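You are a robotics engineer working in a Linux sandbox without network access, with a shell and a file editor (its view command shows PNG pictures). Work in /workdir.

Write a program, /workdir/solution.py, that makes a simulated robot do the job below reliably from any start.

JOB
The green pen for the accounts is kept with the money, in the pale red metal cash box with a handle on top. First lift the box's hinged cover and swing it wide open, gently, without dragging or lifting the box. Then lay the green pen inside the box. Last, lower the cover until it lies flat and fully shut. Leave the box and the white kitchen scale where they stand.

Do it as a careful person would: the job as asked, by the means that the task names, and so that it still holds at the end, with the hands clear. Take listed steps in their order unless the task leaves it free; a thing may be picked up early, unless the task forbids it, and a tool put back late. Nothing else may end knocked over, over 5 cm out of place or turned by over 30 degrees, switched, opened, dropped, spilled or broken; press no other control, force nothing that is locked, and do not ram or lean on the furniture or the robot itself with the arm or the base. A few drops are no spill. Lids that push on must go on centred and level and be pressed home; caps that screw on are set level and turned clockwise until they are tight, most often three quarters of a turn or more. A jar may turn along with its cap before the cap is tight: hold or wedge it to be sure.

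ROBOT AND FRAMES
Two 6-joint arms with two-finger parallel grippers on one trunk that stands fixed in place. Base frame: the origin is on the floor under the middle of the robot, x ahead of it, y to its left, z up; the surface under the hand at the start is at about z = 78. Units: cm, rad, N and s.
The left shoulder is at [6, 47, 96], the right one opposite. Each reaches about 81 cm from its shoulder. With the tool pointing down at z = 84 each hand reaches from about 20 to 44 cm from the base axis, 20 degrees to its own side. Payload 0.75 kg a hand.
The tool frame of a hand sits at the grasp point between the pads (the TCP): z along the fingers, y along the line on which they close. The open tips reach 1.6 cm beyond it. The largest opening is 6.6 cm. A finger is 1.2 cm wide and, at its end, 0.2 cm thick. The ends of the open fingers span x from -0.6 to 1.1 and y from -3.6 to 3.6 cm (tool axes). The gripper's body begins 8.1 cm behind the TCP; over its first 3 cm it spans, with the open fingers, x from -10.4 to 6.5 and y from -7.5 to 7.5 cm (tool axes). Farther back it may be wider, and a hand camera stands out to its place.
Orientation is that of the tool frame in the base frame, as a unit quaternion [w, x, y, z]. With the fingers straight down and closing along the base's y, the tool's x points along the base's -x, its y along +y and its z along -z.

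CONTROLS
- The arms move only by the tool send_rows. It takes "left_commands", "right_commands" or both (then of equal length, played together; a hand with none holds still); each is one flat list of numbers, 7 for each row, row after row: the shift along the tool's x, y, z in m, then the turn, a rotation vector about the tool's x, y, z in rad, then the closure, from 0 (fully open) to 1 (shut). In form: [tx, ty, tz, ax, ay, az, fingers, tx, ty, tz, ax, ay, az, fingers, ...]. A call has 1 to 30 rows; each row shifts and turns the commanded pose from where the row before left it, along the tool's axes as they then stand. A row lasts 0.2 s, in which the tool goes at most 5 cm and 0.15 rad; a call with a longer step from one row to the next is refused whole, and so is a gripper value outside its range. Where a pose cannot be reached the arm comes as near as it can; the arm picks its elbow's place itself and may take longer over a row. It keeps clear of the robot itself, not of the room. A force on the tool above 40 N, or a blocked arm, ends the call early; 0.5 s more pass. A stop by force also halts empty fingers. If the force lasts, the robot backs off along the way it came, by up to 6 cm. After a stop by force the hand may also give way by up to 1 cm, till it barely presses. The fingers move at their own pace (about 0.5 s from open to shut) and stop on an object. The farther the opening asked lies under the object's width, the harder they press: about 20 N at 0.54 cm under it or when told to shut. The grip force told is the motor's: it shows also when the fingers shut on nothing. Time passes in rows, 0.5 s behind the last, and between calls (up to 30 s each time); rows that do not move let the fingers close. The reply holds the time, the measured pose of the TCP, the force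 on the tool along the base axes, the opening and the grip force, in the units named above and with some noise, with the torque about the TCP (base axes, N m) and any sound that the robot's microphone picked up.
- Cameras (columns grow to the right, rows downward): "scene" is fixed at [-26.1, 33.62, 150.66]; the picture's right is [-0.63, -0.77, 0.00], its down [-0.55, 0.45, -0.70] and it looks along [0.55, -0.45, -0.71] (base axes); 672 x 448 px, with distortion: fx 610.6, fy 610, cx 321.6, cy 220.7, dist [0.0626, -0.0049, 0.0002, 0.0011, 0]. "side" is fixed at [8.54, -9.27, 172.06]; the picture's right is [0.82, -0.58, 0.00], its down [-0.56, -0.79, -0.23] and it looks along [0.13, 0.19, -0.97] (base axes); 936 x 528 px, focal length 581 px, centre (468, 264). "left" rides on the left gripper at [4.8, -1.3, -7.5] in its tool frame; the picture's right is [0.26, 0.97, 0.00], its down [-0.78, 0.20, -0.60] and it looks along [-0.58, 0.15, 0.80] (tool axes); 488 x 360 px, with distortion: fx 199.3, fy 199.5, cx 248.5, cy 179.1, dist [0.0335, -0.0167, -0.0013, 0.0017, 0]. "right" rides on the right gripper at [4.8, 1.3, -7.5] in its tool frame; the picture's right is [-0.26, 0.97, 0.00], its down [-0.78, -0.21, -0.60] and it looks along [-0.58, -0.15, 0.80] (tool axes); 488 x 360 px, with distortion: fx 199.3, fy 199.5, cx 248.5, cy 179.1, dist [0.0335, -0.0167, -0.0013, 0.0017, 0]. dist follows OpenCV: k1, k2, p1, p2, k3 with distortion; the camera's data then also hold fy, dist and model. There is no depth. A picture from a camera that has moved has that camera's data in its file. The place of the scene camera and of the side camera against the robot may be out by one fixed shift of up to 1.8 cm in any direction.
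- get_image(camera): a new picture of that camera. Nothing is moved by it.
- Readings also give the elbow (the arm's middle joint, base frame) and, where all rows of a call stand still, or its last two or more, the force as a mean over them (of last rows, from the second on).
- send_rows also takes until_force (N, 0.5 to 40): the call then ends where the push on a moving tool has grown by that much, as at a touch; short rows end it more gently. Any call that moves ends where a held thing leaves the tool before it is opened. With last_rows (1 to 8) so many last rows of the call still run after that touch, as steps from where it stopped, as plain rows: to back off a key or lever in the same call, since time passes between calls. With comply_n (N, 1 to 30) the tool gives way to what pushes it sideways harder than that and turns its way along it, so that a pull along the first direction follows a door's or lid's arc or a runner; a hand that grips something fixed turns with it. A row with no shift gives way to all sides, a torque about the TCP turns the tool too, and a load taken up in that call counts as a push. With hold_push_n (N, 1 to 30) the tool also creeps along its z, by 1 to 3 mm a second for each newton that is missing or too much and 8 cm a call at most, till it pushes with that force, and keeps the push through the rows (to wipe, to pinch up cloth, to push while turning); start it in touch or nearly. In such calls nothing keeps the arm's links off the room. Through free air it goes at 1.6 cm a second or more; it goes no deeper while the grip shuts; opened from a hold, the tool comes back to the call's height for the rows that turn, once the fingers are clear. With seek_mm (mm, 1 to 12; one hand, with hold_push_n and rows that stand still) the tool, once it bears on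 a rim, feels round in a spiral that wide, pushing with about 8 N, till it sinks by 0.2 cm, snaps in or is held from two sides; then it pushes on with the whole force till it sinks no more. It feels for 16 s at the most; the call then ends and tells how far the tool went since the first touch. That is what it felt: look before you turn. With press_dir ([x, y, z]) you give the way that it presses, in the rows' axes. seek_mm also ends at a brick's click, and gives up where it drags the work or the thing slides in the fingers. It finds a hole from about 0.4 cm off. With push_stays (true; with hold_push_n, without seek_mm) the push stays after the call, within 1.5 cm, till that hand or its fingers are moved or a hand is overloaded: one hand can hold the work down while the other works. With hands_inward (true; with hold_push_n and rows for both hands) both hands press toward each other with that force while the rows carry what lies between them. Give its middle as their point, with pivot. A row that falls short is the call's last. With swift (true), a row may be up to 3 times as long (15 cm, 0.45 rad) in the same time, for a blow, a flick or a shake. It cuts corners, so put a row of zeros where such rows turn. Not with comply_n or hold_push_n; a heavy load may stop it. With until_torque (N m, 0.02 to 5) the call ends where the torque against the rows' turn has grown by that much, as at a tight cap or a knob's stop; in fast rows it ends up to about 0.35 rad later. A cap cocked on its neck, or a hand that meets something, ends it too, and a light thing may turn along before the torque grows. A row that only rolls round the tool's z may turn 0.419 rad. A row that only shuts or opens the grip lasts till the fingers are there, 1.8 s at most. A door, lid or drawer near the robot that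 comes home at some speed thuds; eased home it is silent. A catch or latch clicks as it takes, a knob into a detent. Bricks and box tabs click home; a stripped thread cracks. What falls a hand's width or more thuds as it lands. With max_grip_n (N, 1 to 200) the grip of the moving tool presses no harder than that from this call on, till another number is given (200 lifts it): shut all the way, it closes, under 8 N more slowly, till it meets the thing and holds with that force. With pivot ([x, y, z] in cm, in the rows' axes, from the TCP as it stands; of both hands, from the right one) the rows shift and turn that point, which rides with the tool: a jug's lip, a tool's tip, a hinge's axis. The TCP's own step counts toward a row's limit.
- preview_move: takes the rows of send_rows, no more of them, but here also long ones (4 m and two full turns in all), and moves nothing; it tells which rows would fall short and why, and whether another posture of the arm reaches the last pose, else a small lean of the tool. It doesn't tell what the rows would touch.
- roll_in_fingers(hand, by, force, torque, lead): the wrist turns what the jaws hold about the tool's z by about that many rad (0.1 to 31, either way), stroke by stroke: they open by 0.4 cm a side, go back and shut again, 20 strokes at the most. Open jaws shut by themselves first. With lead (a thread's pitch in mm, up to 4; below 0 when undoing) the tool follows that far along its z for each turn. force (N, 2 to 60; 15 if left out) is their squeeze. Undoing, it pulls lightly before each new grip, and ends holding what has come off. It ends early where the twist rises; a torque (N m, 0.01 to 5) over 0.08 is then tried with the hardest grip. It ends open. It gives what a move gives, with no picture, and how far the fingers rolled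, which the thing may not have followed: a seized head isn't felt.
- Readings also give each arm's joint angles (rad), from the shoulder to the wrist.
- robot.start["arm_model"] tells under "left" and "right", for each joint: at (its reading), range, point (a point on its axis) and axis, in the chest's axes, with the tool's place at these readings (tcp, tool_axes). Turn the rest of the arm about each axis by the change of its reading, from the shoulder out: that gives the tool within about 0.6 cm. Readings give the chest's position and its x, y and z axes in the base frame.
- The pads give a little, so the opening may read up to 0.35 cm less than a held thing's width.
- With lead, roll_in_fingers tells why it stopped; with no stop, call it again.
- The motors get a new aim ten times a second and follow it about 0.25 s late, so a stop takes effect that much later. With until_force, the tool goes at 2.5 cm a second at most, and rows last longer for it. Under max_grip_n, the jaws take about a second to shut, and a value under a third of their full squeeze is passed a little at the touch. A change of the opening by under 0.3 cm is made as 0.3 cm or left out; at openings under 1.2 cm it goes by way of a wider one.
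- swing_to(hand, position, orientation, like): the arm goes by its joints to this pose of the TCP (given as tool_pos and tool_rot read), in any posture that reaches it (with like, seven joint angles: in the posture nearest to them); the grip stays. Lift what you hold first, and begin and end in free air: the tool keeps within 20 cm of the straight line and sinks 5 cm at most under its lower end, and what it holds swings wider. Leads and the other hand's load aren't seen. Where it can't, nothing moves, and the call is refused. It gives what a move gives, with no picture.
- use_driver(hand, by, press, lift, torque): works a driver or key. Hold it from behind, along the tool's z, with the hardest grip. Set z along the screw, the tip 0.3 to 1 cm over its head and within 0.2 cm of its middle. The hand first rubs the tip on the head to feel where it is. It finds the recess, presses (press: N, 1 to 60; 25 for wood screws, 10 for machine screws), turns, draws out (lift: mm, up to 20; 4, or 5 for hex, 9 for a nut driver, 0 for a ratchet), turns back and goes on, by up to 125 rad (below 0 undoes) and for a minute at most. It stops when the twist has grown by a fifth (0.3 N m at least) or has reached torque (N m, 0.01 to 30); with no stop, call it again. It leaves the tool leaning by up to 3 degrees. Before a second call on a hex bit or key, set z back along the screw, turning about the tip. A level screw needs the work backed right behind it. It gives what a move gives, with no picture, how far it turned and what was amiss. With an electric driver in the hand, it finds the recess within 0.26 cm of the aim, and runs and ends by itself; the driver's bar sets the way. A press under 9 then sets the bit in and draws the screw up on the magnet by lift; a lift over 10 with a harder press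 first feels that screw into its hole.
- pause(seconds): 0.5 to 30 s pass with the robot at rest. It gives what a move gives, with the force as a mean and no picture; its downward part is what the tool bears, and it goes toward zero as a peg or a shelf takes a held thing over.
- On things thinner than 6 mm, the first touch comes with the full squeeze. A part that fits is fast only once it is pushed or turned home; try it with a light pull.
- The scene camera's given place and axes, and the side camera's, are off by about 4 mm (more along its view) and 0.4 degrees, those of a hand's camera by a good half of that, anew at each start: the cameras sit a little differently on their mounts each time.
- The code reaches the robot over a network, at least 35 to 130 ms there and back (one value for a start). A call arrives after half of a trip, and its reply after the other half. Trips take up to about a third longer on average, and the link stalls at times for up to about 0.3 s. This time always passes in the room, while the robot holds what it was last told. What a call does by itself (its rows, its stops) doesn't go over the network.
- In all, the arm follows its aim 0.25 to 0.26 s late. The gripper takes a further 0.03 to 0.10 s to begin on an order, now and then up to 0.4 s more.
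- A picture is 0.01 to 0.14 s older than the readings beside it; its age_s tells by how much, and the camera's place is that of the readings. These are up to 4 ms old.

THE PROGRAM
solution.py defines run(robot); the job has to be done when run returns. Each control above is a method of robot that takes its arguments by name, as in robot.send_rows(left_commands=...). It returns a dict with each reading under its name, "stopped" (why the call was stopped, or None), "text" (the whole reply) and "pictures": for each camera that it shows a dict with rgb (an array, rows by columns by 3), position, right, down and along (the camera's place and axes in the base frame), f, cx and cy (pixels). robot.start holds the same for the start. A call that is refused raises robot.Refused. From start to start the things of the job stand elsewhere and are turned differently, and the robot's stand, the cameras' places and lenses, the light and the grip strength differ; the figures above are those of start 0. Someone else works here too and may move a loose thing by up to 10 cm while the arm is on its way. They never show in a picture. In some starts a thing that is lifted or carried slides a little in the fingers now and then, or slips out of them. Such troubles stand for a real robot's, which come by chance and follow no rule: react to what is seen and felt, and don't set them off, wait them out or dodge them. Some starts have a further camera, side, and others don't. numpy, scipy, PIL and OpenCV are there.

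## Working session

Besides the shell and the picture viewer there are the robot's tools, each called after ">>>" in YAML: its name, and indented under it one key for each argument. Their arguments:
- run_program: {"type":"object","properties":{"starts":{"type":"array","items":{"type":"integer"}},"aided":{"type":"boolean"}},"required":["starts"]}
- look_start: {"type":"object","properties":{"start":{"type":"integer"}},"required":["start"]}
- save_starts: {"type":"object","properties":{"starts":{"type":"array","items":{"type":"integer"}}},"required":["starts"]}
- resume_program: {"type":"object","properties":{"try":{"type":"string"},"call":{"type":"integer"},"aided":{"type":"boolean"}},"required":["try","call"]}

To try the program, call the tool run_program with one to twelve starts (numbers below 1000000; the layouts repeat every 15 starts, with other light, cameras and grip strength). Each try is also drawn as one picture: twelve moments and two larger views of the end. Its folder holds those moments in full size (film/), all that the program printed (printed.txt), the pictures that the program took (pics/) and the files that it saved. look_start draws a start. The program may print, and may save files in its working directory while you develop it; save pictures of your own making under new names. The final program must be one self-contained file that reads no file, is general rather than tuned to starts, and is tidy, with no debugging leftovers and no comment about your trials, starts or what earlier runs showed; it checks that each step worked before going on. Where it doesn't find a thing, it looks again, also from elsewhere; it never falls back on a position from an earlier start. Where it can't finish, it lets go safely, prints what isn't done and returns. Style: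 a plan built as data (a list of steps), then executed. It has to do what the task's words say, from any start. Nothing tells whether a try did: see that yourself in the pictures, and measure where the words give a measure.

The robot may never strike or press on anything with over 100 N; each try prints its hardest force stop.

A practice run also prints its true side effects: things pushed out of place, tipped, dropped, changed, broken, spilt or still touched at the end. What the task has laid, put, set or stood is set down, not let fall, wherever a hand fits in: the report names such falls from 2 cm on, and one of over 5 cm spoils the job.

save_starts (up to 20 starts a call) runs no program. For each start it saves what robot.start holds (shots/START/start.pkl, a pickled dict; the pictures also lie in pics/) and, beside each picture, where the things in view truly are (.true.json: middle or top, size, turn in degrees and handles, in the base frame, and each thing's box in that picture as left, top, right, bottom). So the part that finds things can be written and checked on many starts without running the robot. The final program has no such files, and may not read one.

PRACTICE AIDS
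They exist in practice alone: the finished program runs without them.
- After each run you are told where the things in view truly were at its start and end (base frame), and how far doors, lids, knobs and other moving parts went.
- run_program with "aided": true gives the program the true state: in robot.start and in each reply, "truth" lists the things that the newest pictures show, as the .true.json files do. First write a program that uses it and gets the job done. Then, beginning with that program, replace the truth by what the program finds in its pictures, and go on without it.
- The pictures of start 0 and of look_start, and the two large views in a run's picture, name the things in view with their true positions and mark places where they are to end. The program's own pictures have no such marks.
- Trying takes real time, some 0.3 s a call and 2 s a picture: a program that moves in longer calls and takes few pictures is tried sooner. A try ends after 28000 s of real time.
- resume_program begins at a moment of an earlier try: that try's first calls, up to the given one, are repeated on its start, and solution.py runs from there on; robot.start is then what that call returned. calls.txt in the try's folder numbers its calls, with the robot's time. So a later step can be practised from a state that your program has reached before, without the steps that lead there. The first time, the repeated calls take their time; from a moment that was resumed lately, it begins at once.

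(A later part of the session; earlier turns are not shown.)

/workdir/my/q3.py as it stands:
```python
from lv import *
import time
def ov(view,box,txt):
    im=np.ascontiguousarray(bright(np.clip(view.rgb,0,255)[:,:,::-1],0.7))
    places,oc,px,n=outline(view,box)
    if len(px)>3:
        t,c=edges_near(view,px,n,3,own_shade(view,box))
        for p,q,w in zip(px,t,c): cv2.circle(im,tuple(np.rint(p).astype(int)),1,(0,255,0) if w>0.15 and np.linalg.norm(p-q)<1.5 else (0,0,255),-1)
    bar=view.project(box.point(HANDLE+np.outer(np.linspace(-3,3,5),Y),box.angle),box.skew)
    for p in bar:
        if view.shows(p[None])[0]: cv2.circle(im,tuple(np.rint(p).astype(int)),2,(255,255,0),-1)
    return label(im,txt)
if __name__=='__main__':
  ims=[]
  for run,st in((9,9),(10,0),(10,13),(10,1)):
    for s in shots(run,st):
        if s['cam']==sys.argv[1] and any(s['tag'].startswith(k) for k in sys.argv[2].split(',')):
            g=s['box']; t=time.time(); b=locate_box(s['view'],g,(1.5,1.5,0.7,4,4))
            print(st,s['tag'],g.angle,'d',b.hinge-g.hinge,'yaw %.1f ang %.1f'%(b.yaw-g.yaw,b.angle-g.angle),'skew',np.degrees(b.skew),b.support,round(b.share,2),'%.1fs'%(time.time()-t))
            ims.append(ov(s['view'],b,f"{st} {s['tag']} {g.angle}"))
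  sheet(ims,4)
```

```bash
cd /workdir; cat src/c_pen.py src/d_hand.py src/e_poses.py
```

```text
# ---------------------------------------------------------------- finding the pen

PEN_RADIUS = 0.5
BARREL_LENGTH = 8.0
BARREL_TO_MIDDLE = 2.2
GRIP_GREY = np.array([0.135, 0.115, -0.9])
SCALE_HEIGHT, BOX_FLOOR_HEIGHT = 2.0, 0.6


@dataclass
class Pen:
    """The green barrel's centre, level direction and length. `tipward` > 0: the tip lies along `way`."""
    centre: np.ndarray
    way: np.ndarray
    length: float
    tipward: float
    on_white: bool

    @property
    def middle(self):
        return self.centre + np.copysign(BARREL_TO_MIDDLE, self.tipward) * self.way

    def facing(self, direction):
        return self if self.way @ direction > 0 else replace(self, way=-self.way, tipward=-self.tipward)


def green_mask(view):
    rgb = view.rgb
    lead = rgb[..., 1] - np.maximum(rgb[..., 0], rgb[..., 2])
    return ((lead > 0.13 * rgb[..., 1] + 1.5) & (chroma(rgb)[..., 1] > 0.12)).astype(np.uint8)


def find_pens(view, skew, ground):
    """Green streaks of a barrel's size that lie alone on ground of this height, the likeliest first."""
    green = green_mask(view)
    count, labels = cv2.connectedComponents(cv2.dilate(green, np.ones((7, 7), np.uint8)))
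    pens = []
    for label in range(1, count):
        pixels = np.argwhere((labels == label) & (green > 0))[:, ::-1]
        if len(pixels) < 15:
            continue
        points = view.on_level(pixels, ground + PEN_RADIUS, skew)
        centre = points.mean(axis=0)
        way = np.linalg.svd(points - centre, full_matrices=False)[2][0]
        across = np.cross(Z, way)
        low, high = np.percentile((points - centre) @ way, [1, 99])
        width = np.ptp(np.percentile((points - centre) @ across, [5, 95]))
        if not (4.0 < high - low < 11.5 and width < 2.2):
            continue
        centre, half = centre + way * (low + high) / 2, (high - low) / 2

        def strip(start, stop, aside=0.0):
            return view.project(centre + np.outer(np.linspace(start, stop, 12), way) + aside * across, skew)

        def like_grip(line):
            colours = view.colours(line)
            shades = np.column_stack([chroma(colours), np.log((colours[:, 1] + 3) / (barrel_green + 3))])
            likeness = np.exp(-0.5 * np.sum(((shades - GRIP_GREY) / (0.08, 0.08, 0.3)) ** 2, axis=1))
            return np.mean(np.where(view.shows(line), likeness, 0.25))

        beside = np.vstack([strip(-half, half, aside) for aside in (-2.5, -1.7, 1.7, 2.5)])
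        if view.lookup(green, beside).mean() > 0.08:
            continue
        barrel_green = np.median(view.colours(strip(-half, half))[:, 1])
        ends = [like_grip(strip(*span)) - 0.7 * min(like_grip(strip(*span, aside)) for aside in (-1.2, 1.2))
                for span in ((half + 0.5, half + 2.5), (-half - 0.5, -half - 2.5))]
        on_white = np.mean(view.colours(beside).min(axis=1) > 170) > 0.7
        pens.append(Pen(centre, way, 2 * half, ends[0] - ends[1], on_white).facing(Y + 0.45 * X))
    return sorted(pens, key=lambda pen: abs(pen.length - BARREL_LENGTH) / 4 - abs(pen.tipward))


# ---------------------------------------------------------------- moving a hand

WIDEST = 6.6
FINGER_TIPS = 1.6
ROW_TURN = 0.12
SAG = 0.7
FREE_GRIP = 20


class Trouble(Exception):
    """A step did not go as it should."""


@dataclass
class Pose:
    position: np.ndarray
    axes: np.ndarray

    def shifted(self, by):
        return Pose(self.position + by, self.axes)

    def backed(self, distance):
        return self.shifted(-distance * self.axes[:, 2])


class Hand:
    """One arm. Its joints are soft, so it keeps the commanded pose (`aim`) beside the measured one."""

    def __init__(self, robot, name, readings):
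        self.robot, self.name, self.readings = robot, name, readings
        self.aim = self.pose
        self.closure = 0.0

    @property
    def pose(self):
        w, x, y, z = self.readings[f"{self.name}_tool_rot"]
        return Pose(np.array(self.readings[f"{self.name}_tool_pos"]), Rotation.from_quat([x, y, z, w]).as_matrix())

    @property
    def width(self):
        return self.readings[f"{self.name}_gripper_width"]

    @property
    def level(self):
        return self.pose.axes[2, 2] > -0.6

    @property
    def upward_force(self):
        return self.readings[f"{self.name}_wrist_force"][2]

    def view(self):
        picture = self.robot.get_image(camera=self.name)["pictures"][self.name]
        return View(picture, self.pose.position)

    def take_in(self, reply):
        self.readings.update(reply)
        if reply["stopped"]:
            self.aim = self.pose
            raise Trouble(f"the {self.name} arm was stopped: {reply['stopped']}")

    def send(self, rows, **options):
        for first in range(0, len(rows), 30):
            commands = [float(value) for row in rows[first:first + 30] for value in row]
            self.take_in(self.robot.send_rows(**{f"{self.name}_commands": commands}, **options))

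    def move(self, *path, pace=2.5, width=None, **options):
        """Commands the poses in turn, at `pace` cm a row."""
        if width is not None:
            self.closure = 1 - width / WIDEST
            options["max_grip_n"] = FREE_GRIP
        rows = []
        for goal in path:
            shift, twist = goal.position - self.aim.position, turn_vector(self.aim.axes.T @ goal.axes)
            count = int(max(np.linalg.norm(shift) / pace, np.linalg.norm(twist) / ROW_TURN)) + 1
            for row in range(count):
                axes = self.aim.axes @ turn(twist * row / count)
                rows.append([*(shift @ axes / count / 100), *(twist / count), self.closure])
            self.aim = goal
        self.send(rows, **options)

    def follow(self, *path, pace=1.0, **options):
        """Moves through the poses, allowing for how far the hand now trails its aim."""
        lead, twist = self.aim.position - self.pose.position, self.aim.axes @ self.pose.axes.T
        self.move(*(Pose(goal.position + lead, twist @ goal.axes) for goal in path), pace=pace, **options)

    def relax(self):
        """Brings the aim back to where the hand rests without creeping."""
        self.move(self.pose.shifted(SAG * Z))

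    def miss(self, goal):
        return np.linalg.norm(goal.position - self.pose.position)

    def settle(self, goal, tolerance=0.15, tries=5):
        for _ in range(tries):
            if self.miss(goal) > tolerance:
                self.follow(goal)
        if self.miss(goal) > 1.5:
            raise Trouble(f"the {self.name} hand cannot get to its place")

    def reach(self, *path, tolerance=0.15, **options):
        self.move(*path, **options)
        self.settle(path[-1], tolerance)

    def feel_down(self, step, count, limit):
        """Sinks step by step till the upward force passes the limit."""
        for _ in range(count):
            self.move(self.aim.shifted(-step * Z))
            if self.upward_force > limit:
                return

    def swing(self, goal, like):
        """Goes by the joints, to change the arm's posture."""
        x, y, z, w = map(float, Rotation.from_matrix(goal.axes).as_quat())
        self.aim = goal
        self.take_in(self.robot.swing_to(hand=self.name, position=goal.position.tolist(),
                                         orientation=[w, x, y, z], like=list(like)))

    def open(self, width, rows=3):
        """Eases the fingers to this opening."""
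        closures = np.linspace(1 - self.width / WIDEST, 1 - width / WIDEST, rows + 1)[1:].clip(0, 1)
        self.closure = closures[-1]
        self.send([[0] * 6 + [closure] for closure in closures])

    def grip(self, force):
        self.closure = 1.0
        self.send([[0] * 6 + [1.0]] * 4, max_grip_n=force)


# ---------------------------------------------------------------- where the hands go

HANDOVER = 28.0
HANDLE_TILT = 25.0
HANDLE_OPENING = 2.8
EASY_REACH = 54.0
WRIST_TO_TCP = 20.0
LEFT_SHOULDER = np.array([6.0, 47.0, 96.0])
LEFT_REST = Pose(np.array([14.0, 28.0, 104.0]), tool_axes(-Z, X))
RIGHT_REST = Pose(np.array([14.0, -40.0, 102.0]), tool_axes(-Z, -X + 0.5 * Y))
LEVEL_POSTURE = (0.8, 0.2, 0.0, 2.2, 0.0, -0.7, -1.0)
UPRIGHT_POSTURE = (1.0, -0.1, 0.0, 1.7, 0.0, 1.5, 0.2)

FORK_OPENING = 4.6
# Cover angle: the forking hand's place in the cover's frame, then its heading, pitch and roll.
FORK_TABLE = {28: (-9.8, -9.3, 0.6, 55, 19, 28),
              60: (-9.4, -8.8, 0.4, 55, 7, 52),
              80: (-8.0, -8.6, 0.3, 54, 0, 64),
              100: (-7.3, -8.5, 0.1, 53, -3, 72)}

PEN_OPENING = 2.8
PEN_LEAN = 19.0
PEN_GRIP_OFFSET = 2.2
PEN_DEPTH = 1.25
PEN_IN_BOX = np.array([-8.1, -0.6, -4.35])
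PEN_OVER_BOX = np.array([-10.3, -0.6, 4.0])
LAYING_TILT = 10.0
AMPLE_ROOM = 1.3
PLATFORM = (-50, -80, 0), (18, 80, 83.5)
CABINET = (-2.5, -80, 15), (50, 80, 100)
RAISED_COVER = (-0.5, -10, -6), (20, 10, 14.5)
BACK_OF_TABLE = (-9.5, -200, -9), (50, 200, -1)
BOX_BODY = BODY_LOW, BODY_HIGH
BOX_WALLS = [((-30, -30, -9), (-13.8, 30, -0.1)), ((-30, -30, -9), (0, -9.6, -0.1)), ((-30, 9.6, -9), (0, 30, -0.1))]


def as_read(box, position, axes):
    """The pose to ask for, so that the hand whose camera placed the box truly has these axes."""
    return Pose(position, turn(-box.skew) @ axes)


def handle_pose(box, angle, short_by=0.5):
    """The left hand on the handle, tilted clear of the cabinet and leaning as far as its reach needs."""
    for lean in range(0, 36, 2):
        upright = box.axes() @ about(Y, -HANDLE_TILT - 0.45 * lean) @ tool_axes(-Z, X)
        axes = upright @ about(Y, -lean)
        if np.linalg.norm(box.point(HANDLE, HANDOVER) - WRIST_TO_TCP * axes[:, 2] - LEFT_SHOULDER) < EASY_REACH:
            break
    return as_read(box, box.point(HANDLE, angle) - short_by * upright[:, 2], axes)


def handle_angle(box, pose):
    """The cover's angle when the left hand holds the handle in this pose."""
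    x, _, z = box.local(pose.position + box.point(HANDLE) - handle_pose(box, 0).position)
    return np.degrees(np.arctan2(z, -x) - np.arctan2(HANDLE[2], -HANDLE[0]))


def watching_pose(box):
    """The left hand out of the cover's sweep, with the body and the cover in its camera's view."""
    return Pose(box.point((-20, 0, 15)), box.axes() @ about(Y, -42) @ tool_axes(-Z, X) @ about(Y, -8))


def fork_pose(box, angle, inward=0.0):
    """The right hand with the cover's right edge loosely between its fingers."""
    *place, heading, pitch, roll = (np.interp(angle, list(FORK_TABLE), column)
                                    for column in zip(*FORK_TABLE.values()))
    axes = tool_axes(about(Z, heading) @ about(Y, pitch) @ X, -about(Y, roll) @ Z)
    return as_read(box, box.point(place + inward * X, angle), box.axes() @ axes)


def levelling_pose(box):
    """Where the right arm changes its posture, well away from the cabinet."""
    return Pose(box.point((-24, -21, 15)), fork_pose(box, HANDOVER).axes)


def pen_pose(box, middle, way, tilt):
    """The right hand on a level pen, leaning toward its shoulder and tilted about the pen."""
    axes = about(way, -tilt) @ tool_axes(-Z, np.cross(Z, way)) @ about(Y, -PEN_LEAN)
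    return as_read(box, middle - PEN_GRIP_OFFSET * way - PEN_DEPTH * axes[:, 2], axes)


def hand_outline(opening):
    """Points on the fingers, their rails, the camera with its bracket, and the wrist, in the tool frame."""
    fingers = [[side * (0.6 + back / 3), finger * (opening / 2 + 0.25 + 0.4 * back), FINGER_TIPS - back]
               for back in np.linspace(0, 6.6, 12) for side in (-1, 0, 1) for finger in (-1, 1)]
    rails = [[x, y, z] for x in (-2.8, 2.8) for y in (-7.5, 7.5) for z in (-8.1, -10.5)]
    camera = [[x, y, -8.0] for x in (-10.4, 6.5) for y in (-2.4, 2.4)]
    wrist = [[x, y, z] for x in (-3.5, 3.5) for y in (-3.5, 3.5) for z in (-17, -23)]
    return np.array(fingers + rails + camera + wrist)


def gap(points, low, high):
    """From a block to the nearest of the points; below 0 if one is in it."""
    beyond = np.maximum(low - points, points - high)
    return np.min(np.linalg.norm(np.maximum(beyond, 0), axis=1) + np.minimum(beyond.max(axis=1), 0))


def room(box, pose, tool_points, blocks):
    """The gap, up to ample, to these blocks of the box's frame, the cover, the cabinet and the robot's platform."""
    points = pose.position + tool_points @ pose.axes.T
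    gaps = [gap(box.local(points), *block) for block in (*blocks, RAISED_COVER, CABINET)]
    return min(AMPLE_ROOM, gap(points, *PLATFORM), *gaps)


def picking_room(box, pen, pose):
    return room(box, pose, hand_outline(PEN_OPENING), BOX_WALLS if box.holds(pen.middle) else [BOX_BODY])


def picking_pose(box, pen):
    """The least tilted pose on the pen that leaves the hand room."""
    poses = [pen_pose(box, pen.middle, pen.way, tilt) for tilt in sorted(range(-28, 29, 4), key=abs)]
    return max(poses, key=lambda pose: picking_room(box, pen, pose))


def drawn_inward(box, pose):
    """The pose with the pen moved in from the table's edge, as far as the box leaves room."""
    way = -about(Y, PEN_LEAN) @ X
    pen = PEN_DEPTH * Z + np.outer(PEN_GRIP_OFFSET + np.linspace(-7.5, 7.5, 11), way)
    points = np.vstack([hand_outline(2 * PEN_RADIUS), pen])
    while room(box, pose.shifted(X / 2), points, [BOX_BODY, BACK_OF_TABLE]) >= AMPLE_ROOM:
        pose = pose.shifted(X / 2)
    return pose


def laying_pose(box, place=PEN_IN_BOX):
    return pen_pose(box, box.point(place), box.axes() @ Y, LAYING_TILT)


def peering_pose(box):
    """The right hand's camera over the open box."""
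    return laying_pose(box, (-12.8, -6.6, 8.6))


def scouting_poses(box):
    """The right hand's camera over the free part of the table, stretch by stretch."""
    axes = tool_axes(-Z, -X)
    return [as_read(box, np.array([max(box.hinge[0] - 19, 23), box.hinge[1] - aside, 98.0]), axes)
            for aside in (28, 14, 42)]
```

```bash
cd /workdir; cat src/f_job.py; cat my/dev2.py
```

```text
# ---------------------------------------------------------------- the job

SHUT, HALF_OPEN, STEEP, WIDE_ENOUGH, WIDE_OPEN = 3.5, 45.0, 72.0, 86.0, 92.0
ANY_ANGLE = (0, 15, 30, 45, 60, 75, 90)
BAR_WIDTHS, PEN_WIDTHS = (0.35, 1.1), (0.6, 1.5)
LOOSE = Spread(level=2.5, height=1.5, yaw=0.5, angle=3.0, skew=5.0)
FIRM = Spread(level=0.6, height=0.5, yaw=0.7, angle=3.0, skew=1.5)
SWINGING = Spread(level=0.8, height=0.6, yaw=1.0, angle=10.0, skew=2.0)
WATCHED = Spread(level=0.5, height=0.2, yaw=1.5, angle=8.0, skew=0.4)
FIXED_CAMERAS = ("scene", "side")


def require(condition, complaint):
    if not condition:
        raise Trouble(complaint)


class Job:
    """What is known so far, and the steps.

    A hand lies off its readings by an amount that changes with its posture, so the box is kept
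    as each sees it: `box` by the left hand, `fork_box` by the right hand held level and
    `pen_box` by the right hand held upright. `angle` tells how far the cover is open.
    """

    def __init__(self, robot):
        readings = dict(robot.start)
        self.robot = robot
        self.left, self.right = Hand(robot, "left", readings), Hand(robot, "right", readings)
        self.box = self.fork_box = self.pen_box = self.held_box = None
        self.fork_angle = self.levelled_at = self.pen = self.picked_at = None
        self.angle = 0.0
        self.pen_laid = self.pen_inside = self.shut = False

    @property
    def on_handle(self):
        return self.held_box is not None

    @property
    def forked(self):
        return self.fork_angle is not None

    @property
    def has_pen(self):
        return self.right.closure == 1 and PEN_WIDTHS[0] < self.right.width < PEN_WIDTHS[1]

    # ---- looking

    def fixed_views(self):
        for name in FIXED_CAMERAS:
            if name in self.robot.start["pictures"]:
                yield View(self.robot.get_image(camera=name)["pictures"][name])

    def find_box(self):
        views = [View(picture) for name, picture in self.robot.start["pictures"].items() if name in FIXED_CAMERAS]
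        self.rest_hands()
        box = best_fit(search_table(view, [0]) for view in [*views, *self.fixed_views()])
        for y in (8.0, -8.0):
            if not box.trusted:
                self.left.move(watching_pose(Box(np.array([42.0, y, TABLE_Z + HINGE_HEIGHT]))))
                box = search_table(self.left.view(), ANY_ANGLE)
        require(box.trusted, "no cash box is to be seen")
        self.box = replace(box, skew=np.zeros(3))

    def expected(self, earlier):
        """How the right hand should see the box now, given how it saw it earlier, if at all."""
        return replace(earlier or replace(self.box, skew=np.zeros(3)), yaw=self.box.yaw, angle=self.angle)

    def look(self, hand, guess, spread):
        """The box as this hand's camera places it. After a poor fit the hand looks from farther off."""
        for _ in range(3):
            box = locate_box(hand.view(), guess, spread)
            if box.trusted:
                return box
            hand.move(hand.aim.shifted(np.array([-1.5, -1.0, 1.0])))
            spread = LOOSE
        raise Trouble(f"the {hand.name} camera does not make out the box")

    def watch_box(self):
        """Takes the left hand to where it sees the whole box. A steep cover's angle is not well seen from there."""
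        if self.on_handle:
            return
        for _ in range(3):
            self.left.move(watching_pose(self.box), width=WIDEST, pace=3.5)
            view = self.left.view()
            box = locate_box(view, replace(self.box, angle=self.angle), LOOSE._replace(angle=30.0), ANY_ANGLE)
            box = box if box.trusted else search_table(view, ANY_ANGLE)
            if not box.trusted:
                break
            shift, self.box = np.linalg.norm(box.hinge - self.box.hinge), box
            if min(self.angle, box.angle) < STEEP:
                self.angle = box.angle
            if shift < 4:
                return
            self.fork_box, self.pen_box = self.fork_box if self.forked else None, None
        self.box = self.box if self.forked else None
        raise Trouble("the box is not where it was seen")

    # ---- the left hand and the handle

    def take_handle(self):
        if self.on_handle:
            return
        left, closed = self.left, self.angle < SHUT
        box = replace(self.box, angle=0.0 if closed else self.angle)
        for short_by in (9.0, 5.2):
            left.reach(handle_pose(box, box.angle, short_by), width=WIDEST, tolerance=0.5)
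            box = self.look(left, box, FIRM._replace(angle=0.2) if closed else FIRM)
        left.follow(handle_pose(box, box.angle, 2.5), width=HANDLE_OPENING)
        goal = handle_pose(box, box.angle)
        left.settle(goal, 0.25)
        left.grip(6)
        self.held_box = replace(box, hinge=box.hinge + left.pose.position - goal.position)
        self.check_handle()

    def check_handle(self):
        if not BAR_WIDTHS[0] < self.left.width < BAR_WIDTHS[1]:
            self.release_handle()
            raise Trouble("the left hand does not hold the handle")

    def swing_handle(self, goal):
        """Small steps from where the hand truly is keep the pull on the light box along the arc."""
        for _ in range(20):
            self.angle = handle_angle(self.held_box, self.left.pose)
            if abs(goal - self.angle) < 1.5:
                return
            self.left.follow(handle_pose(self.held_box, self.angle + np.clip(goal - self.angle, -4, 4)))
            self.check_handle()
        raise Trouble("the cover does not follow the handle")

    def lift_cover(self):
        self.swing_handle(HANDOVER)
        self.left.relax()

    def shut_cover(self):
        """The last stretch goes at a creep, till the hand sinks no more."""
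        left = self.left
        self.swing_handle(8.0)
        left.follow(handle_pose(self.held_box, 5.0), pace=0.15)
        step = 0.3 * unit(self.held_box.point(HANDLE, -1) - self.held_box.point(HANDLE, 1))
        heights = [np.inf, left.pose.position[2]]
        for _ in range(11):
            left.move(left.aim.shifted(step), pace=0.07)
            heights.append(left.pose.position[2])
            if heights[-3] - heights[-1] < 0.15 and handle_angle(self.held_box, left.pose) < 4:
                break
        self.angle = 0.0

    def release_handle(self):
        """The hand rises nearly straight at first, so that no finger hooks the bar."""
        if not self.on_handle:
            return
        left, box, self.held_box = self.left, self.held_box, None
        clear = handle_pose(box, handle_angle(box, left.pose), 6.0)
        left.open(3.0)
        left.settle(left.pose.backed(1.1).shifted(1.1 * Z), 0.7, 4)
        left.follow(clear, pace=2.0)

    def check_shut(self):
        self.watch_box()
        require(self.angle < SHUT, "the cover is not fully shut")
        self.shut = True

    # ---- the right hand as a fork

    def fork_cover(self):
        if self.forked:
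            return
        right, box = self.right, self.expected(self.fork_box)
        opening = FORK_OPENING if self.angle < HALF_OPEN else WIDEST
        if not right.level:
            self.levelled_at = levelling_pose(box)
            right.swing(self.levelled_at, LEVEL_POSTURE)
        for distance, spread in ((14, LOOSE), (6, FIRM)):
            right.reach(fork_pose(box, box.angle).backed(distance), width=opening, tolerance=0.5)
            box = self.look(right, box, spread)
        require(abs(box.angle - self.angle) < 10, "the cover does not stand as it should")
        self.fork_box, self.fork_angle, self.angle = box, box.angle, box.angle
        right.follow(fork_pose(box, box.angle).backed(3), fork_pose(box, box.angle))
        right.settle(fork_pose(box, box.angle), 0.4)

    def steer_fork(self, goal):
        """On the way up the finger slides outward along the cover, so that its friction cannot push the box."""
        rising = goal > self.fork_angle
        for angle in np.linspace(self.fork_angle, goal, int(abs(goal - self.fork_angle) / 9) + 2)[1:]:
            if rising:
                self.right.follow(fork_pose(self.fork_box, angle, np.interp(angle, (36, 60), (1.8, 0))),
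                                  width=FORK_OPENING)
            else:
                self.right.follow(fork_pose(self.fork_box, angle),
                                  width=np.interp(angle, (35, 60, 80), (2.5, 3.8, FORK_OPENING)))
            self.angle += angle - self.fork_angle
            self.fork_angle = angle

    def check_fork(self):
        if self.forked and not self.on_handle and self.angle < max(12, self.fork_angle - 30):
            self.draw_fork_out()
            raise Trouble("the cover is not on the fork")

    def hand_cover_over(self):
        if self.on_handle:
            self.steer_fork(self.fork_box.angle + 11)
            self.release_handle()
            self.watch_box()
            self.check_fork()

    def sight_cover(self, hand, earlier, spread):
        """Finds the forked cover's angle anew."""
        guess = replace(earlier, angle=self.angle)
        box = locate_box(hand.view(), guess, spread, [self.angle + off for off in (-12, -6, 0, 6, 12)])
        require(box.trusted, f"the {hand.name} camera has lost sight of the cover")
        self.angle = box.angle
        return box

    def swing_cover_up(self):
        """The fork's own camera tells how far the cover has come; the steps shrink toward the cabinet."""
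        if self.angle < 60:
            self.steer_fork(self.fork_angle + 60 - self.angle)
        box = self.sight_cover(self.right, self.fork_box, SWINGING)
        for _ in range(6):
            if self.angle > WIDE_OPEN - 1 or self.fork_angle > 108:
                break
            self.steer_fork(self.fork_angle + np.clip(0.7 * (WIDE_OPEN - self.angle), 1.2, 22))
            box = self.sight_cover(self.right, box, SWINGING)
        self.fork_box, self.fork_angle = box, self.angle

    def swing_cover_down(self):
        """The left camera tells how far the cover has come."""
        self.steer_fork(min(self.fork_angle, HALF_OPEN))
        for _ in range(6):
            self.box = self.sight_cover(self.left, self.box, WATCHED)
            self.check_fork()
            if self.angle < HANDOVER + 4:
                self.right.relax()
                return
            self.steer_fork(max(self.fork_angle + 0.8 * (HANDOVER - self.angle), HANDOVER - 6))
        raise Trouble("the cover does not come down with the fork")

    def draw_fork_out(self):
        if not self.forked:
            return
        require(self.on_handle or not 15 < self.angle < STEEP, "the cover would fall")
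        pose, self.fork_angle = fork_pose(self.fork_box, self.fork_angle), None
        self.right.open(WIDEST if self.angle > STEEP else FORK_OPENING)
        self.right.follow(self.right.pose.backed(4))
        self.right.move(pose.backed(12).shifted(2 * Z))

    def check_open(self):
        self.fork_box = self.look(self.right, self.expected(self.fork_box), LOOSE)
        self.angle = self.fork_box.angle
        require(self.angle > WIDE_ENOUGH, "the cover is not wide open")

    # ---- the right hand and the pen

    def pens_in(self, view):
        """The pens that lie on the table, in the box or on the scale."""
        box = self.pen_box
        skew = box.skew if view.on_hand else np.zeros(3)
        pens = find_pens(view, skew, box.table)
        if pens and (pens[0].on_white or box.holds(pens[0].middle)):
            pens = find_pens(view, skew, box.table + (BOX_FLOOR_HEIGHT if box.holds(pens[0].middle) else SCALE_HEIGHT))
        return [pen for pen in pens if 16 < pen.centre[0] < box.hinge[0] + 5 and -55 < box.local(pen.centre)[1] < 15]

    def look_into_box(self):
        """A pen that only fell in is to be taken up and laid properly, if the hand has room for that."""
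        if self.has_pen:
            return
        right, box = self.right, self.expected(self.pen_box)
        if right.miss(peering_pose(box)) > 15:
            right.move(peering_pose(box).shifted(np.array([-5.0, -6.0, 2.0])), pace=3.5)
        for _ in range(1 if self.pen_box else 2):
            right.reach(peering_pose(box), width=WIDEST, tolerance=0.6)
            box = self.look(right, replace(box, angle=self.angle), LOOSE._replace(angle=1.5))
        self.pen_box = box
        self.pen = pen = next((pen for pen in self.pens_in(right.view()) if box.holds(pen.middle)), None)
        self.pen_inside = pen is not None and (self.pen_laid or picking_room(box, pen, picking_pose(box, pen)) < 0)
        if box.angle < WIDE_ENOUGH - 5:
            self.angle = box.angle
            require(self.pen_inside, "the cover has not stayed open")

    def find_pen(self):
        def views():
            for pose in scouting_poses(self.pen_box):
                self.right.move(pose, pace=3.5)
                yield self.right.view()
            yield from self.fixed_views()

        for view in views():
            pens = [pen for pen in self.pens_in(view) if abs(pen.tipward) > 0.1]
            if pens:
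                self.pen = pens[0]
                return
        raise Trouble("the green pen is not to be seen")

    def close_in_on_pen(self):
        """Comes down look by look, and starts afresh from above whenever the pen is not where it was."""
        right, distance = self.right, 11
        for _ in range(16):
            right.reach(picking_pose(self.pen_box, self.pen).backed(distance), width=3.6, tolerance=0.7)
            pens = [pen for pen in self.pens_in(right.view()) if np.linalg.norm(pen.centre - self.pen.centre) < 15]
            require(pens, "the pen is not where it was seen")
            shift = np.linalg.norm(pens[0].middle - self.pen.middle)
            self.pen = pens[0].facing(self.pen.way)
            if shift > 2.5 and distance < 11:
                right.move(right.aim.shifted(6 * Z))
            if shift < 0.4 and distance < 11 and abs(self.pen.length - BARREL_LENGTH) < 1.3:
                return
            distance = 11 if shift > 2.5 else 5
        raise Trouble("the pen does not lie still")

    def grip_pen(self):
        """The pen is thin, so the hand feels for the ground; twice, as the fingers reach farther when nearly shut."""
        right = self.right
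        goal = picking_pose(self.pen_box, self.pen)
        right.settle(goal.backed(2.4), 0.25, 2)
        right.follow(goal.shifted(0.9 * Z), width=PEN_OPENING)
        touch = right.upward_force + 5
        right.feel_down(0.25, 12, touch)
        right.move(right.aim.shifted(0.7 * Z))
        right.open(1.5)
        right.feel_down(0.15, 10, touch - 2)
        right.move(right.aim.shifted(0.15 * Z))
        self.picked_at, self.pen_laid = right.pose, False
        right.grip(12)
        require(self.has_pen, "the fingers missed the pen")

    def pick_up_pen(self):
        if self.has_pen or self.pen_inside:
            return
        if self.pen is None:
            self.find_pen()
        self.close_in_on_pen()
        self.grip_pen()
        lifted = self.picked_at.shifted(2.8 * Z)
        self.right.settle(lifted, 0.9, 3)
        if not self.pen_box.holds(lifted.position):
            self.right.follow(drawn_inward(self.pen_box, lifted), pace=1.5)

    def raise_right(self):
        """Straight up to where the fingers and the pen pass over the box's rim."""
        right = self.right
        height = laying_pose(self.pen_box, PEN_OVER_BOX).position[2]
        if right.pose.position[2] < height - 1:
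            goal = Pose(right.pose.position * (1, 1, 0) + height * Z, right.aim.axes)
            if self.pen_box.local(goal.position)[0] > PEN_OVER_BOX[0]:
                right.follow(goal.shifted(-4 * Z), pace=1.5)
                goal = goal.shifted(-2 * X)
            right.settle(goal, 0.8)

    def lay_pen(self):
        if self.pen_inside:
            return
        right, box = self.right, self.pen_box
        if not box.holds(right.pose.position) or right.miss(laying_pose(box)) > 7:
            self.raise_right()
            right.follow(laying_pose(box, PEN_OVER_BOX), pace=2.0)
            right.settle(laying_pose(box, PEN_OVER_BOX), 0.6)
            right.settle(laying_pose(box).shifted(5.5 * Z), 0.4, 3)
        for above, tolerance in ((2.0, 0.5), (0.0, 0.3)):
            require(self.has_pen, "the pen has slipped from the fingers")
            right.settle(laying_pose(box).shifted(above * Z), tolerance, 3)
        self.pen_laid = True
        right.open(2.2)
        self.raise_right()
        self.look_into_box()
        require(self.pen_inside, "the pen is not in the box")

    # ---- getting clear

    def rest_left(self):
        left = self.left
        if self.on_handle or left.miss(LEFT_REST) < 3:
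            return
        if self.box and self.box.local(left.pose.position)[0] > -18 and left.pose.position[2] < 100:
            left.move(watching_pose(self.box), width=WIDEST)
        left.move(left.aim.shifted(min(0, 22 - left.aim.position[0]) * X), LEFT_REST, pace=3.5)

    def rest_right(self):
        right = self.right
        if self.forked or self.has_pen or right.miss(RIGHT_REST) < 3:
            return
        if right.level:
            right.move(self.levelled_at)
            right.swing(RIGHT_REST, UPRIGHT_POSTURE)
            return
        if right.closure == 1:
            right.open(2.2)
        if self.pen_box:
            self.raise_right()
        x, y, z = right.aim.position
        right.move(Pose(np.array([min(x, 24), y - 4, max(z, 98)]), right.aim.axes), RIGHT_REST, pace=3.5, width=WIDEST)

    def rest_hands(self):
        self.rest_right()
        self.rest_left()

    def put_pen_back(self):
        if self.has_pen:
            self.raise_right()
            above = self.picked_at.shifted((self.right.pose.position[2] - self.picked_at.position[2]) * Z)
            self.right.follow(above, self.picked_at.shifted(0.4 * Z))
            self.right.open(2.2)

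    def put_cover_down(self):
        if self.on_handle:
            self.draw_fork_out()
            self.shut_cover()
        elif self.forked and self.angle < STEEP:
            self.steer_fork(14)
            self.angle = 0.0


# ---------------------------------------------------------------- the plan

@dataclass
class Step:
    goal: str
    needed: Callable[[Job], bool]
    actions: list


PLAN = [
    Step("find the cash box",
         lambda job: job.box is None,
         [Job.find_box]),
    Step("see how its cover stands",
         lambda job: not job.shut and not job.has_pen,
         [Job.rest_right, Job.watch_box, Job.check_fork]),
    Step("lift the cover by its handle",
         lambda job: not job.pen_inside and job.angle < HALF_OPEN and not job.forked,
         [Job.take_handle, Job.lift_cover]),
    Step("swing the cover wide open",
         lambda job: not job.pen_inside and (job.angle < WIDE_ENOUGH or job.forked),
         [Job.fork_cover, Job.hand_cover_over, Job.swing_cover_up, Job.draw_fork_out, Job.check_open]),
    Step("lay the green pen in the box",
         lambda job: not job.pen_inside,
         [Job.rest_hands, Job.look_into_box, Job.pick_up_pen, Job.lay_pen]),
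    Step("lower the cover",
         lambda job: job.angle > HANDOVER + 8,
         [Job.rest_right, Job.watch_box, Job.fork_cover, Job.swing_cover_down]),
    Step("shut the cover",
         lambda job: not job.shut,
         [Job.take_handle, Job.draw_fork_out, Job.shut_cover, Job.release_handle, Job.check_shut]),
    Step("take the hands clear",
         lambda job: True,
         [Job.rest_hands]),
]
LETTING_GO = [Job.put_pen_back, Job.put_cover_down, Job.release_handle, Job.draw_fork_out, Job.rest_hands]
ATTEMPTS = 8


def run(robot):
    """After any trouble the plan is gone through again, from what is then seen and held."""
    job = Job(robot)
    for _ in range(ATTEMPTS):
        try:
            for number, step in enumerate(PLAN):
                if step.needed(job):
                    for action in step.actions:
                        action(job)
            print("Done: the green pen is in the box and the cover is shut.")
            return
        except (Trouble, robot.Refused) as trouble:
            print(f"Trouble in the step '{step.goal}': {trouble}")
    for action in LETTING_GO:
        with suppress(Trouble, robot.Refused):
            action(job)
    print("Not done: " + "; ".join(step.goal for step in PLAN[number:]) + ".")


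import pickle, builtins, functools
np.set_printoptions(precision=2,suppress=True,linewidth=200)
LOG=[]; FITS=[]; TRUE={}; TAG=['']; N=[0]
OUT=open('out.txt','w')
def say(*a,**k): builtins.print(*a,**k,file=OUT,flush=True)
def print(*a,**k): builtins.print(*a,**k); say('PRINT',N[0],*a)
def tr():
    l=TRUE.get('cash box lid'); b=TRUE.get('cash box'); p=TRUE.get('pen')
    return f"lid {l and l['now']} box {l and l['pivot'][:2]} {b and round(b['yaw']+90)} pen {p and (p['centre'],p['yaw'],p.get('tilt'))}"
class Spy:
    def __init__(s,robot): s.r=robot; s.start=robot.start; s.Refused=robot.Refused; s.readings=dict(robot.start); s.note(robot.start)
    def note(s,rep):
        for t in rep.get('truth',[]):
            if 'centre' in t: TRUE[t['name']]=t
    def __getattr__(s,name):
        f=getattr(s.r,name)
        def g(**kw):
            rep=f(**kw); N[0]+=1; s.readings.update(rep); s.note(rep)
            LOG.append((N[0],TAG[0],name,{k:v for k,v in kw.items() if 'commands' not in k},dict(s.readings) if name=='get_image' else {k:v for k,v in rep.items() if k!='pictures'}))
            odd=[l for l in rep['text'].split('\n') if 'heard' in l or 'short' in l or 'stopped' in l or 'near' in l]
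            if odd: say('!!',N[0],TAG[0],odd)
            return rep
        return g
_locate=locate_box
def locate_box(view,guess,spread,angles=None):
    b=_locate(view,guess,spread,angles); FITS.append((N[0],replace(guess),spread,angles,replace(b))); l=TRUE.get('cash box lid')
    d=b.hinge-l['pivot'] if l else b.hinge
    say(f"   {N[0]} fit d{d} yaw {b.yaw:.1f} ang {b.angle:.1f} ({l and l['now']}) skew{np.degrees(b.skew).round(1)} {b.support} {b.share:.2f}",'' if b.trusted else 'BAD')
    return b
_pens=Job.pens_in
def pens_in(self,view):
    ps=_pens(self,view); p=TRUE.get('pen')
    say(f"   {N[0]} pens",[(q.middle,round(np.degrees(np.arctan2(q.way[1],q.way[0]))),round(float(q.length),1),round(float(q.tipward),2)) for q in ps[:2]],p and (p['centre'],p['yaw']))
    return ps
Job.pens_in=pens_in
def wrap(f):
    def g(job,*a,**k):
        old=TAG[0]; TAG[0]=f.__name__; n=N[0]
        try: return f(job,*a,**k)
        finally:
            if N[0]>n: say(f"{N[0]} {f.__name__} t={job.left.readings['time']:.0f} w {job.left.width} {job.right.width} fork {job.fork_angle and round(job.fork_angle)} |",tr())
            TAG[0]=old
    return g
for st in PLAN: st.actions=[wrap(a) for a in st.actions]
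LETTING_GO=[wrap(a) for a in LETTING_GO]
for name in('find_pen','close_in_on_pen','grip_pen','raise_right'): setattr(Job,name,wrap(getattr(Job,name)))
_run=run
def run(robot):
    try: _run(Spy(robot))
    finally: pickle.dump(LOG,open('log.pkl','wb')); pickle.dump([(n,vars(g),tuple(s),a,vars(b)) for n,g,s,a,b in FITS],open('fits.pkl','wb'))
```

```bash
cd /workdir; ls runs/018* | head -30; cat my/sm.py; cat my/lg.py; cat my/fv.py; cat my/sub.py
```

```text
runs/018_start62:
calls.txt
film
film.png
fits.pkl
log.pkl
out.txt
pics
printed.txt
solution.py

runs/018_start63:
calls.txt
film
film.png
fits.pkl
log.pkl
out.txt
pics
printed.txt
solution.py

runs/018_start66:
calls.txt
film
film.png
fits.pkl
log.pkl
out.txt
pics
import pickle,sys,glob,re,numpy as np
def th(r,n):
    for t in r.get('truth',[]):
        if t['name']==n and 'centre' in t: return t
for run in sys.argv[1:]:
  for d in sorted(glob.glob(f'/workdir/runs/{int(run):03d}_start*')):
    L=pickle.load(open(d+'/log.pkl','rb')); p0=None; by={}; last=None; zmax=0; tilt=0; drop=0; la=None; heard=[]; fmax=0
    for n,tag,name,kw,r in L:
        l=th(r,'cash box lid'); b=th(r,'cash box')
        if name!='get_image':
            if 'heard' in r['text']: heard.append(f'{n}{tag}')
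            fmax=max(fmax,np.linalg.norm(r['right_wrist_force']),np.linalg.norm(r['left_wrist_force']))
        if l:
            p=np.array(l['pivot']); p0=p if p0 is None else p0
            if last is not None: by[tag]=by.get(tag,0)+np.linalg.norm(p-last)
            last=p; zmax=max(zmax,p[2]-p0[2])
            if la is not None and tag in('hand_cover_over','draw_fork_out'): drop=max(drop,la-l['now'])
            la=l['now']
        if b: tilt=max(tilt,b.get('tilt',0))
    fits=re.findall(r'(\d+) fit .* ang (\S+) \((\S+)\) skew.* (\d+) (\d\.\d+)',open(d+'/out.txt').read())
    weak=[f"{n}:{s}/{sh}" for n,a,t,s,sh in fits if int(s)<70 or float(sh)<0.68]; off=[f"{n}:{a}/{t}" for n,a,t,s,sh in fits if t!='None' and abs(float(a)-float(t))>2.5]
    print(d.split('/')[-1],'moved',(last-p0).round(1)[:2],'up %.1f tilt %d drop %.0f F %.0f'%(zmax,tilt,drop,fmax),{k[:14]:round(float(v),1) for k,v in by.items() if v>0.25},heard,'weak',weak,'off',off)
import pickle,sys,glob,numpy as np
np.set_printoptions(precision=2,suppress=True,linewidth=200)
d=glob.glob(f'/workdir/runs/{int(sys.argv[1]):03d}_start{sys.argv[2]}')[0]
L=pickle.load(open(d+'/log.pkl','rb'))
def th(r,n):
    for t in r.get('truth',[]):
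        if t['name']==n and 'centre' in t: return t
    return {}
h=sys.argv[5] if len(sys.argv)>5 else 'right'
for n,tag,name,kw,r in L:
    if int(sys.argv[3])<=n<=int(sys.argv[4]):
        b=th(r,'cash box'); print(n,tag,name[:4],r.get('time'),r[h+'_tool_pos'],r[h+'_wrist_force'],r[h+'_gripper_width'],'lid',th(r,'cash box lid').get('now'),b.get('centre',[])[:2],b.get('yaw'),th(r,'pen').get('centre') if h=='right' else '')
from q3 import *
def fits(run,st):
    d=f'/workdir/runs/{run:03d}_start{st}'; S={s['n']:s for s in shots(run,st)}; out=[]
    for n,g,sp,an,b in pickle.load(open(d+'/fits.pkl','rb')):
        s=dict(S[n]); s.update(guess=Box(**g),spread=Spread(*sp),angles=an,fit=Box(**b)); out.append(s)
    return out
if __name__=='__main__':
    ims=[]
    for a in sys.argv[1:]:
        run,st,ns=a.split(':'); ns=[int(n) for n in ns.split(',')]; F={s['n']:s for s in shots(int(run),int(st))}; F.update({s['n']:s for s in fits(int(run),int(st))})
        for n in ns:
            s=F[n]
            if 'fit' in s: ims.append(ov(s['view'],s['fit'],f"{st}:{n} fit {s['fit'].angle:.0f} true {s['box'].angle}"))
            else: ims.append(label(np.ascontiguousarray(bright(np.clip(s['view'].rgb,0,255)[:,:,::-1],0.7)),f"{st}:{n} {s['tag']}"))
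    sheet(ims,min(4,len(ims)))
def sub(p,*pairs):
    p='/workdir/src/'+p; s=open(p).read()
    for a,b in pairs:
        assert s.count(a)==1,(p,a,s.count(a))
        s=s.replace(a,b)
    open(p,'w').write(s)
def between(p,a,b,new):
    p='/workdir/src/'+p; s=open(p).read(); i=s.index(a); j=s.index(b,i); open(p,'w').write(s[:i]+new+s[j:])
```

```bash
cd /workdir; f=$(find runs/018* -path '*63*' -name out.txt); echo $f; cat $f; cd my; python3 sm.py 18
```

```text
runs/018_start63/out.txt
4 find_box t=7 w 6.6 6.6 fork None | lid -0.0 box [57.1, -0.1] 0 pen ([37.8, -23.5, 78.5], -124.0, 0)
   6 fit d[ 0.17  0.87 -1.81] yaw -0.2 ang 2.9 (-0.0) skew[-0.8  0.  -1.4] 119 0.98 
6 watch_box t=15 w 6.6 6.6 fork None | lid -0.0 box [57.1, -0.1] 0 pen ([37.8, -23.5, 78.5], -124.0, 0)
   9 fit d[ 0.77  1.09 -0.53] yaw -0.3 ang 0.1 (-0.0) skew[-0.4 -3.  -1.3] 124 0.98 
   11 fit d[ 0.82  1.02 -0.48] yaw -0.3 ang 0.1 (-0.0) skew[-0.  -2.7 -1.2] 121 0.98 
14 take_handle t=25 w 0.55 6.6 fork None | lid 1.7 box [57.1, -0.1] 0 pen ([37.8, -23.5, 78.5], -124.0, 0)
27 lift_cover t=35 w 0.57 6.6 fork None | lid 32.3 box [56.7, -0.1] 0 pen ([37.8, -23.5, 78.5], -124.0, 0)
   31 fit d[-0.    0.    1.19] yaw -0.2 ang 32.3 (32.9) skew[-2.6  0.   1.3] 152 0.94 
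   34 fit d[-0.17 -0.42  0.92] yaw -0.1 ang 33.2 (33.0) skew[-3.1  1.   1.2] 119 0.77 
35 fork_cover t=46 w 0.55 4.5 fork 33 | lid 33.1 box [56.7, -0.1] 0 pen ([37.8, -23.5, 78.5], -124.0, 0)
   43 fit d[0.18 1.91 0.64] yaw -0.2 ang 29.7 (32.6) skew[-1.  -2.4 -2.4] 79 0.92 
43 hand_cover_over t=54 w 6.6 4.53 fork 44 | lid 32.6 box [56.7, -0.1] 0 pen ([37.8, -23.5, 78.5], -124.0, 0)
   48 fit d[-0.42  0.19  1.3 ] yaw -0.1 ang 62.5 (71.1) skew[-1.7  1.   1. ] 38 0.36 BAD
48 swing_cover_up t=59 w 6.6 4.51 fork 74 | lid 71.1 box [56.8, 0.0] 1 pen ([37.8, -23.5, 78.5], -124.0, 0)
PRINT 48 Trouble in the step 'swing the cover wide open': the right camera has lost sight of the cover
   50 fit d[ 1.28  1.18 -0.09] yaw -0.2 ang 68.9 (71.2) skew[-0.9 -4.6 -2.5] 120 0.79 
50 watch_box t=60 w 6.6 4.51 fork 74 | lid 71.2 box [56.8, 0.0] 1 pen ([37.8, -23.5, 78.5], -124.0, 0)
   51 fit d[ 0.04 -0.25  1.  ] yaw 0.0 ang 70.9 (71.3) skew[-2.4 -0.1  0.8] 87 0.76 
   54 fit d[-0.14 -0.29  1.59] yaw 0.1 ang 87.8 (87.1) skew[-1.   0.   0.5] 77 0.71 
   56 fit d[ 0.19 -0.38  1.63] yaw 0.2 ang 90.0 (92.2) skew[-0.9 -3.1  0.4] 84 0.79 
   58 fit d[ 0.35 -0.41  1.58] yaw 0.2 ang 89.1 (92.9) skew[-0.9 -4.8  0.4] 80 0.77 
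   60 fit d[ 0.43 -0.36  1.21] yaw 0.2 ang 90.1 (93.9) skew[-2.1 -3.6  0.7] 82 0.75 
   62 fit d[ 0.71 -0.38  0.94] yaw 0.2 ang 87.1 (93.5) skew[-2.6 -6.   0.7] 71 0.81 
   64 fit d[ 0.7  -0.36  0.95] yaw 0.4 ang 86.1 (92.2) skew[-2.8 -5.6  0.4] 61 0.84 
64 swing_cover_up t=69 w 6.6 4.58 fork 86 | lid 92.2 box [57.2, 0.1] 1 pen ([37.8, -23.5, 78.5], -124.0, 0)
67 draw_fork_out t=74 w 6.6 6.6 fork None | lid 92.1 box [57.2, 0.1] 1 pen ([37.8, -23.5, 78.5], -124.0, 0)
   68 fit d[ 0.37 -0.33  1.25] yaw -0.2 ang 91.9 (92.1) skew[-2.1  0.3  0.1] 172 0.95 
68 check_open t=74 w 6.6 6.6 fork None | lid 92.1 box [57.2, 0.1] 1 pen ([37.8, -23.5, 78.5], -124.0, 0)
71 rest_hands t=83 w 6.6 6.6 fork None | lid 92.1 box [57.2, 0.1] 1 pen ([37.8, -23.5, 78.5], -124.0, 0)
   75 fit d[0.43 0.41 0.77] yaw -0.2 ang 92.0 (92.1) skew[-2.  -0.2 -0.4] 209 0.96 
   78 fit d[0.49 0.38 0.84] yaw -0.2 ang 91.7 (92.1) skew[-1.8 -0.2 -0. ] 207 0.94 
   79 pens [] ([37.8, -23.5, 78.5], -124.0)
79 look_into_box t=91 w 6.6 6.6 fork None | lid 92.1 box [57.2, 0.1] 1 pen ([37.8, -23.5, 78.5], -124.0, 0)
   81 pens [(array([ 38.31, -23.13,  79.34]), 55, 7.6, -0.7)] ([37.8, -23.5, 78.5], -124.0)
81 find_pen t=94 w 6.6 6.6 fork None | lid 92.1 box [57.2, 0.1] 1 pen ([37.8, -23.5, 78.5], -124.0, 0)
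   84 pens [(array([ 38.45, -23.52,  79.34]), 53, 7.9, -0.79)] ([37.8, -23.5, 78.5], -124.0)
   86 pens [(array([ 38.14, -23.77,  79.34]), 53, 7.7, -0.79)] ([37.8, -23.5, 78.5], -124.0)
   88 pens [(array([ 38.16, -23.77,  79.34]), 53, 7.8, -0.74)] ([37.8, -23.5, 78.5], -124.0)
88 close_in_on_pen t=98 w 6.6 3.6 fork None | lid 92.1 box [57.2, 0.1] 1 pen ([37.8, -23.5, 78.5], -124.0, 0)
106 grip_pen t=116 w 6.6 0.89 fork None | lid 92.1 box [57.2, 0.1] 1 pen ([37.9, -23.6, 78.5], -123.0, 6)
109 pick_up_pen t=119 w 6.6 0.89 fork None | lid 92.1 box [57.2, 0.1] 1 pen ([41.7, -23.3, 82.5], -124.0, 7)
111 raise_right t=122 w 6.6 0.89 fork None | lid 92.1 box [57.2, 0.1] 1 pen ([42.2, -23.4, 88.7], -124.0, 9)
121 raise_right t=136 w 6.6 2.19 fork None | lid 92.1 box [57.2, 0.1] 1 pen ([49.4, -0.9, 79.0], -86.0, 54)
   124 fit d[0.43 0.39 0.77] yaw -0.2 ang 92.2 (92.1) skew[-1.7  0.1 -0.1] 207 0.94 
   125 pens [(array([49.75, -0.29, 79.87]), 91, 7.9, -0.9)] ([49.4, -0.9, 79.0], -86.0)
125 lay_pen t=139 w 6.6 6.55 fork None | lid 92.1 box [57.2, 0.1] 1 pen ([49.4, -0.9, 79.0], -86.0, 54)
126 rest_right t=144 w 6.6 6.55 fork None | lid 92.1 box [57.2, 0.1] 1 pen ([49.4, -0.9, 79.0], -86.0, 54)
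   128 fit d[ 1.13  0.45 -0.6 ] yaw -0.2 ang 92.5 (92.1) skew[-1.  -3.4 -3. ] 149 0.92 
128 watch_box t=146 w 6.6 6.55 fork None | lid 92.1 box [57.2, 0.1] 1 pen ([49.4, -0.9, 79.0], -86.0, 54)
   132 fit d[ 0.39 -0.43  1.05] yaw -0.2 ang 92.5 (92.1) skew[-2.4  1.1  0.5] 186 0.95 
   135 fit d[ 0.17 -0.34  0.94] yaw -0.2 ang 92.1 (92.1) skew[-2.7  0.8  0.2] 135 0.91 
136 fork_cover t=158 w 6.6 6.55 fork 92 | lid 92.1 box [57.2, 0.1] 1 pen ([49.4, -0.9, 79.0], -86.0, 54)
   143 fit d[ 0.93  0.75 -0.5 ] yaw 0.0 ang 40.9 (41.2) skew[-1.  -3.4 -3.1] 93 0.95 
   146 fit d[ 0.84  0.81 -0.36] yaw -0.2 ang 31.5 (32.1) skew[-1.1 -3.2 -3.1] 92 0.92 
147 swing_cover_down t=169 w 6.6 2.42 fork 35 | lid 29.4 box [57.2, 0.1] 1 pen ([49.4, -0.9, 79.0], -86.0, 54)
   149 fit d[ 0.52  0.6  -0.59] yaw -0.5 ang 29.5 (29.3) skew[ 0.2 -3.  -1.7] 117 0.97 
   152 fit d[ 0.69  0.76 -0.56] yaw -0.5 ang 29.1 (29.1) skew[ 0.1 -2.8 -2. ] 109 0.89 
155 take_handle t=178 w 0.55 2.4 fork 35 | lid 30.4 box [57.2, 0.1] 1 pen ([49.4, -0.9, 79.0], -86.0, 54)
158 draw_fork_out t=182 w 0.55 4.6 fork None | lid 30.4 box [57.2, 0.1] 1 pen ([49.4, -0.9, 79.0], -86.0, 54)
169 shut_cover t=197 w 0.53 4.6 fork None | lid 3.4 box [57.5, 0.4] 0 pen ([49.7, -0.5, 79.0], -87.0, 54)
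!! 170 release_handle ['heard: thud']
173 release_handle t=202 w 3.04 4.6 fork None | lid -0.0 box [57.5, 0.4] 0 pen ([49.6, -0.5, 79.0], -87.0, 54)
   175 fit d[ 0.82  1.12 -0.43] yaw -0.3 ang -0.1 (-0.0) skew[-1.1 -3.  -2.1] 119 0.99 
175 check_shut t=204 w 6.6 4.6 fork None | lid -0.0 box [57.5, 0.4] 0 pen ([49.6, -0.5, 79.0], -87.0, 54)
178 rest_hands t=213 w 6.6 4.6 fork None | lid -0.0 box [57.5, 0.4] 0 pen ([49.6, -0.5, 79.0], -87.0, 54)
PRINT 178 Done: the green pen is in the box and the cover is shut.
018_start62 moved [0.2 0.4] up 0.0 tilt 0 drop 0 F 18 {'lift_cover': 0.5, 'shut_cover': 0.3} [] weak [] off []
018_start63 moved [0.4 0.5] up 0.0 tilt 0 drop 1 F 28 {'lift_cover': 1.6, 'swing_cover_up': 0.6, 'shut_cover': 0.9} ['170release_handle'] weak ['48:38/0.36', '64:61/0.84'] off ['6:2.9/-0.0', '43:29.7/32.6', '48:62.5/71.1', '58:89.1/92.9', '60:90.1/93.9', '62:87.1/93.5', '64:86.1/92.2']
018_start66 moved [0.  0.4] up 0.0 tilt 0 drop 0 F 25 {'lift_cover': 0.6} [] weak ['31:87/0.54', '51:74/0.67'] off ['55:93.0/90.3']
018_start71 moved [-0.4  0.6] up 0.0 tilt 0 drop 1 F 29 {'lift_cover': 0.5, 'shut_cover': 1.0} [] weak ['47:80/0.65', '160:79/0.60'] off ['84:95.4/92.2']
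018_start83 moved [0.3 0.4] up 0.0 tilt 0 drop 1 F 27 {'lift_cover': 1.8} [] weak ['59:76/0.67'] off []
018_start88 moved [-0.5  0.7] up 0.0 tilt 0 drop 1 F 32 {'lift_cover': 0.5, 'shut_cover': 0.3} [] weak [] off []
```

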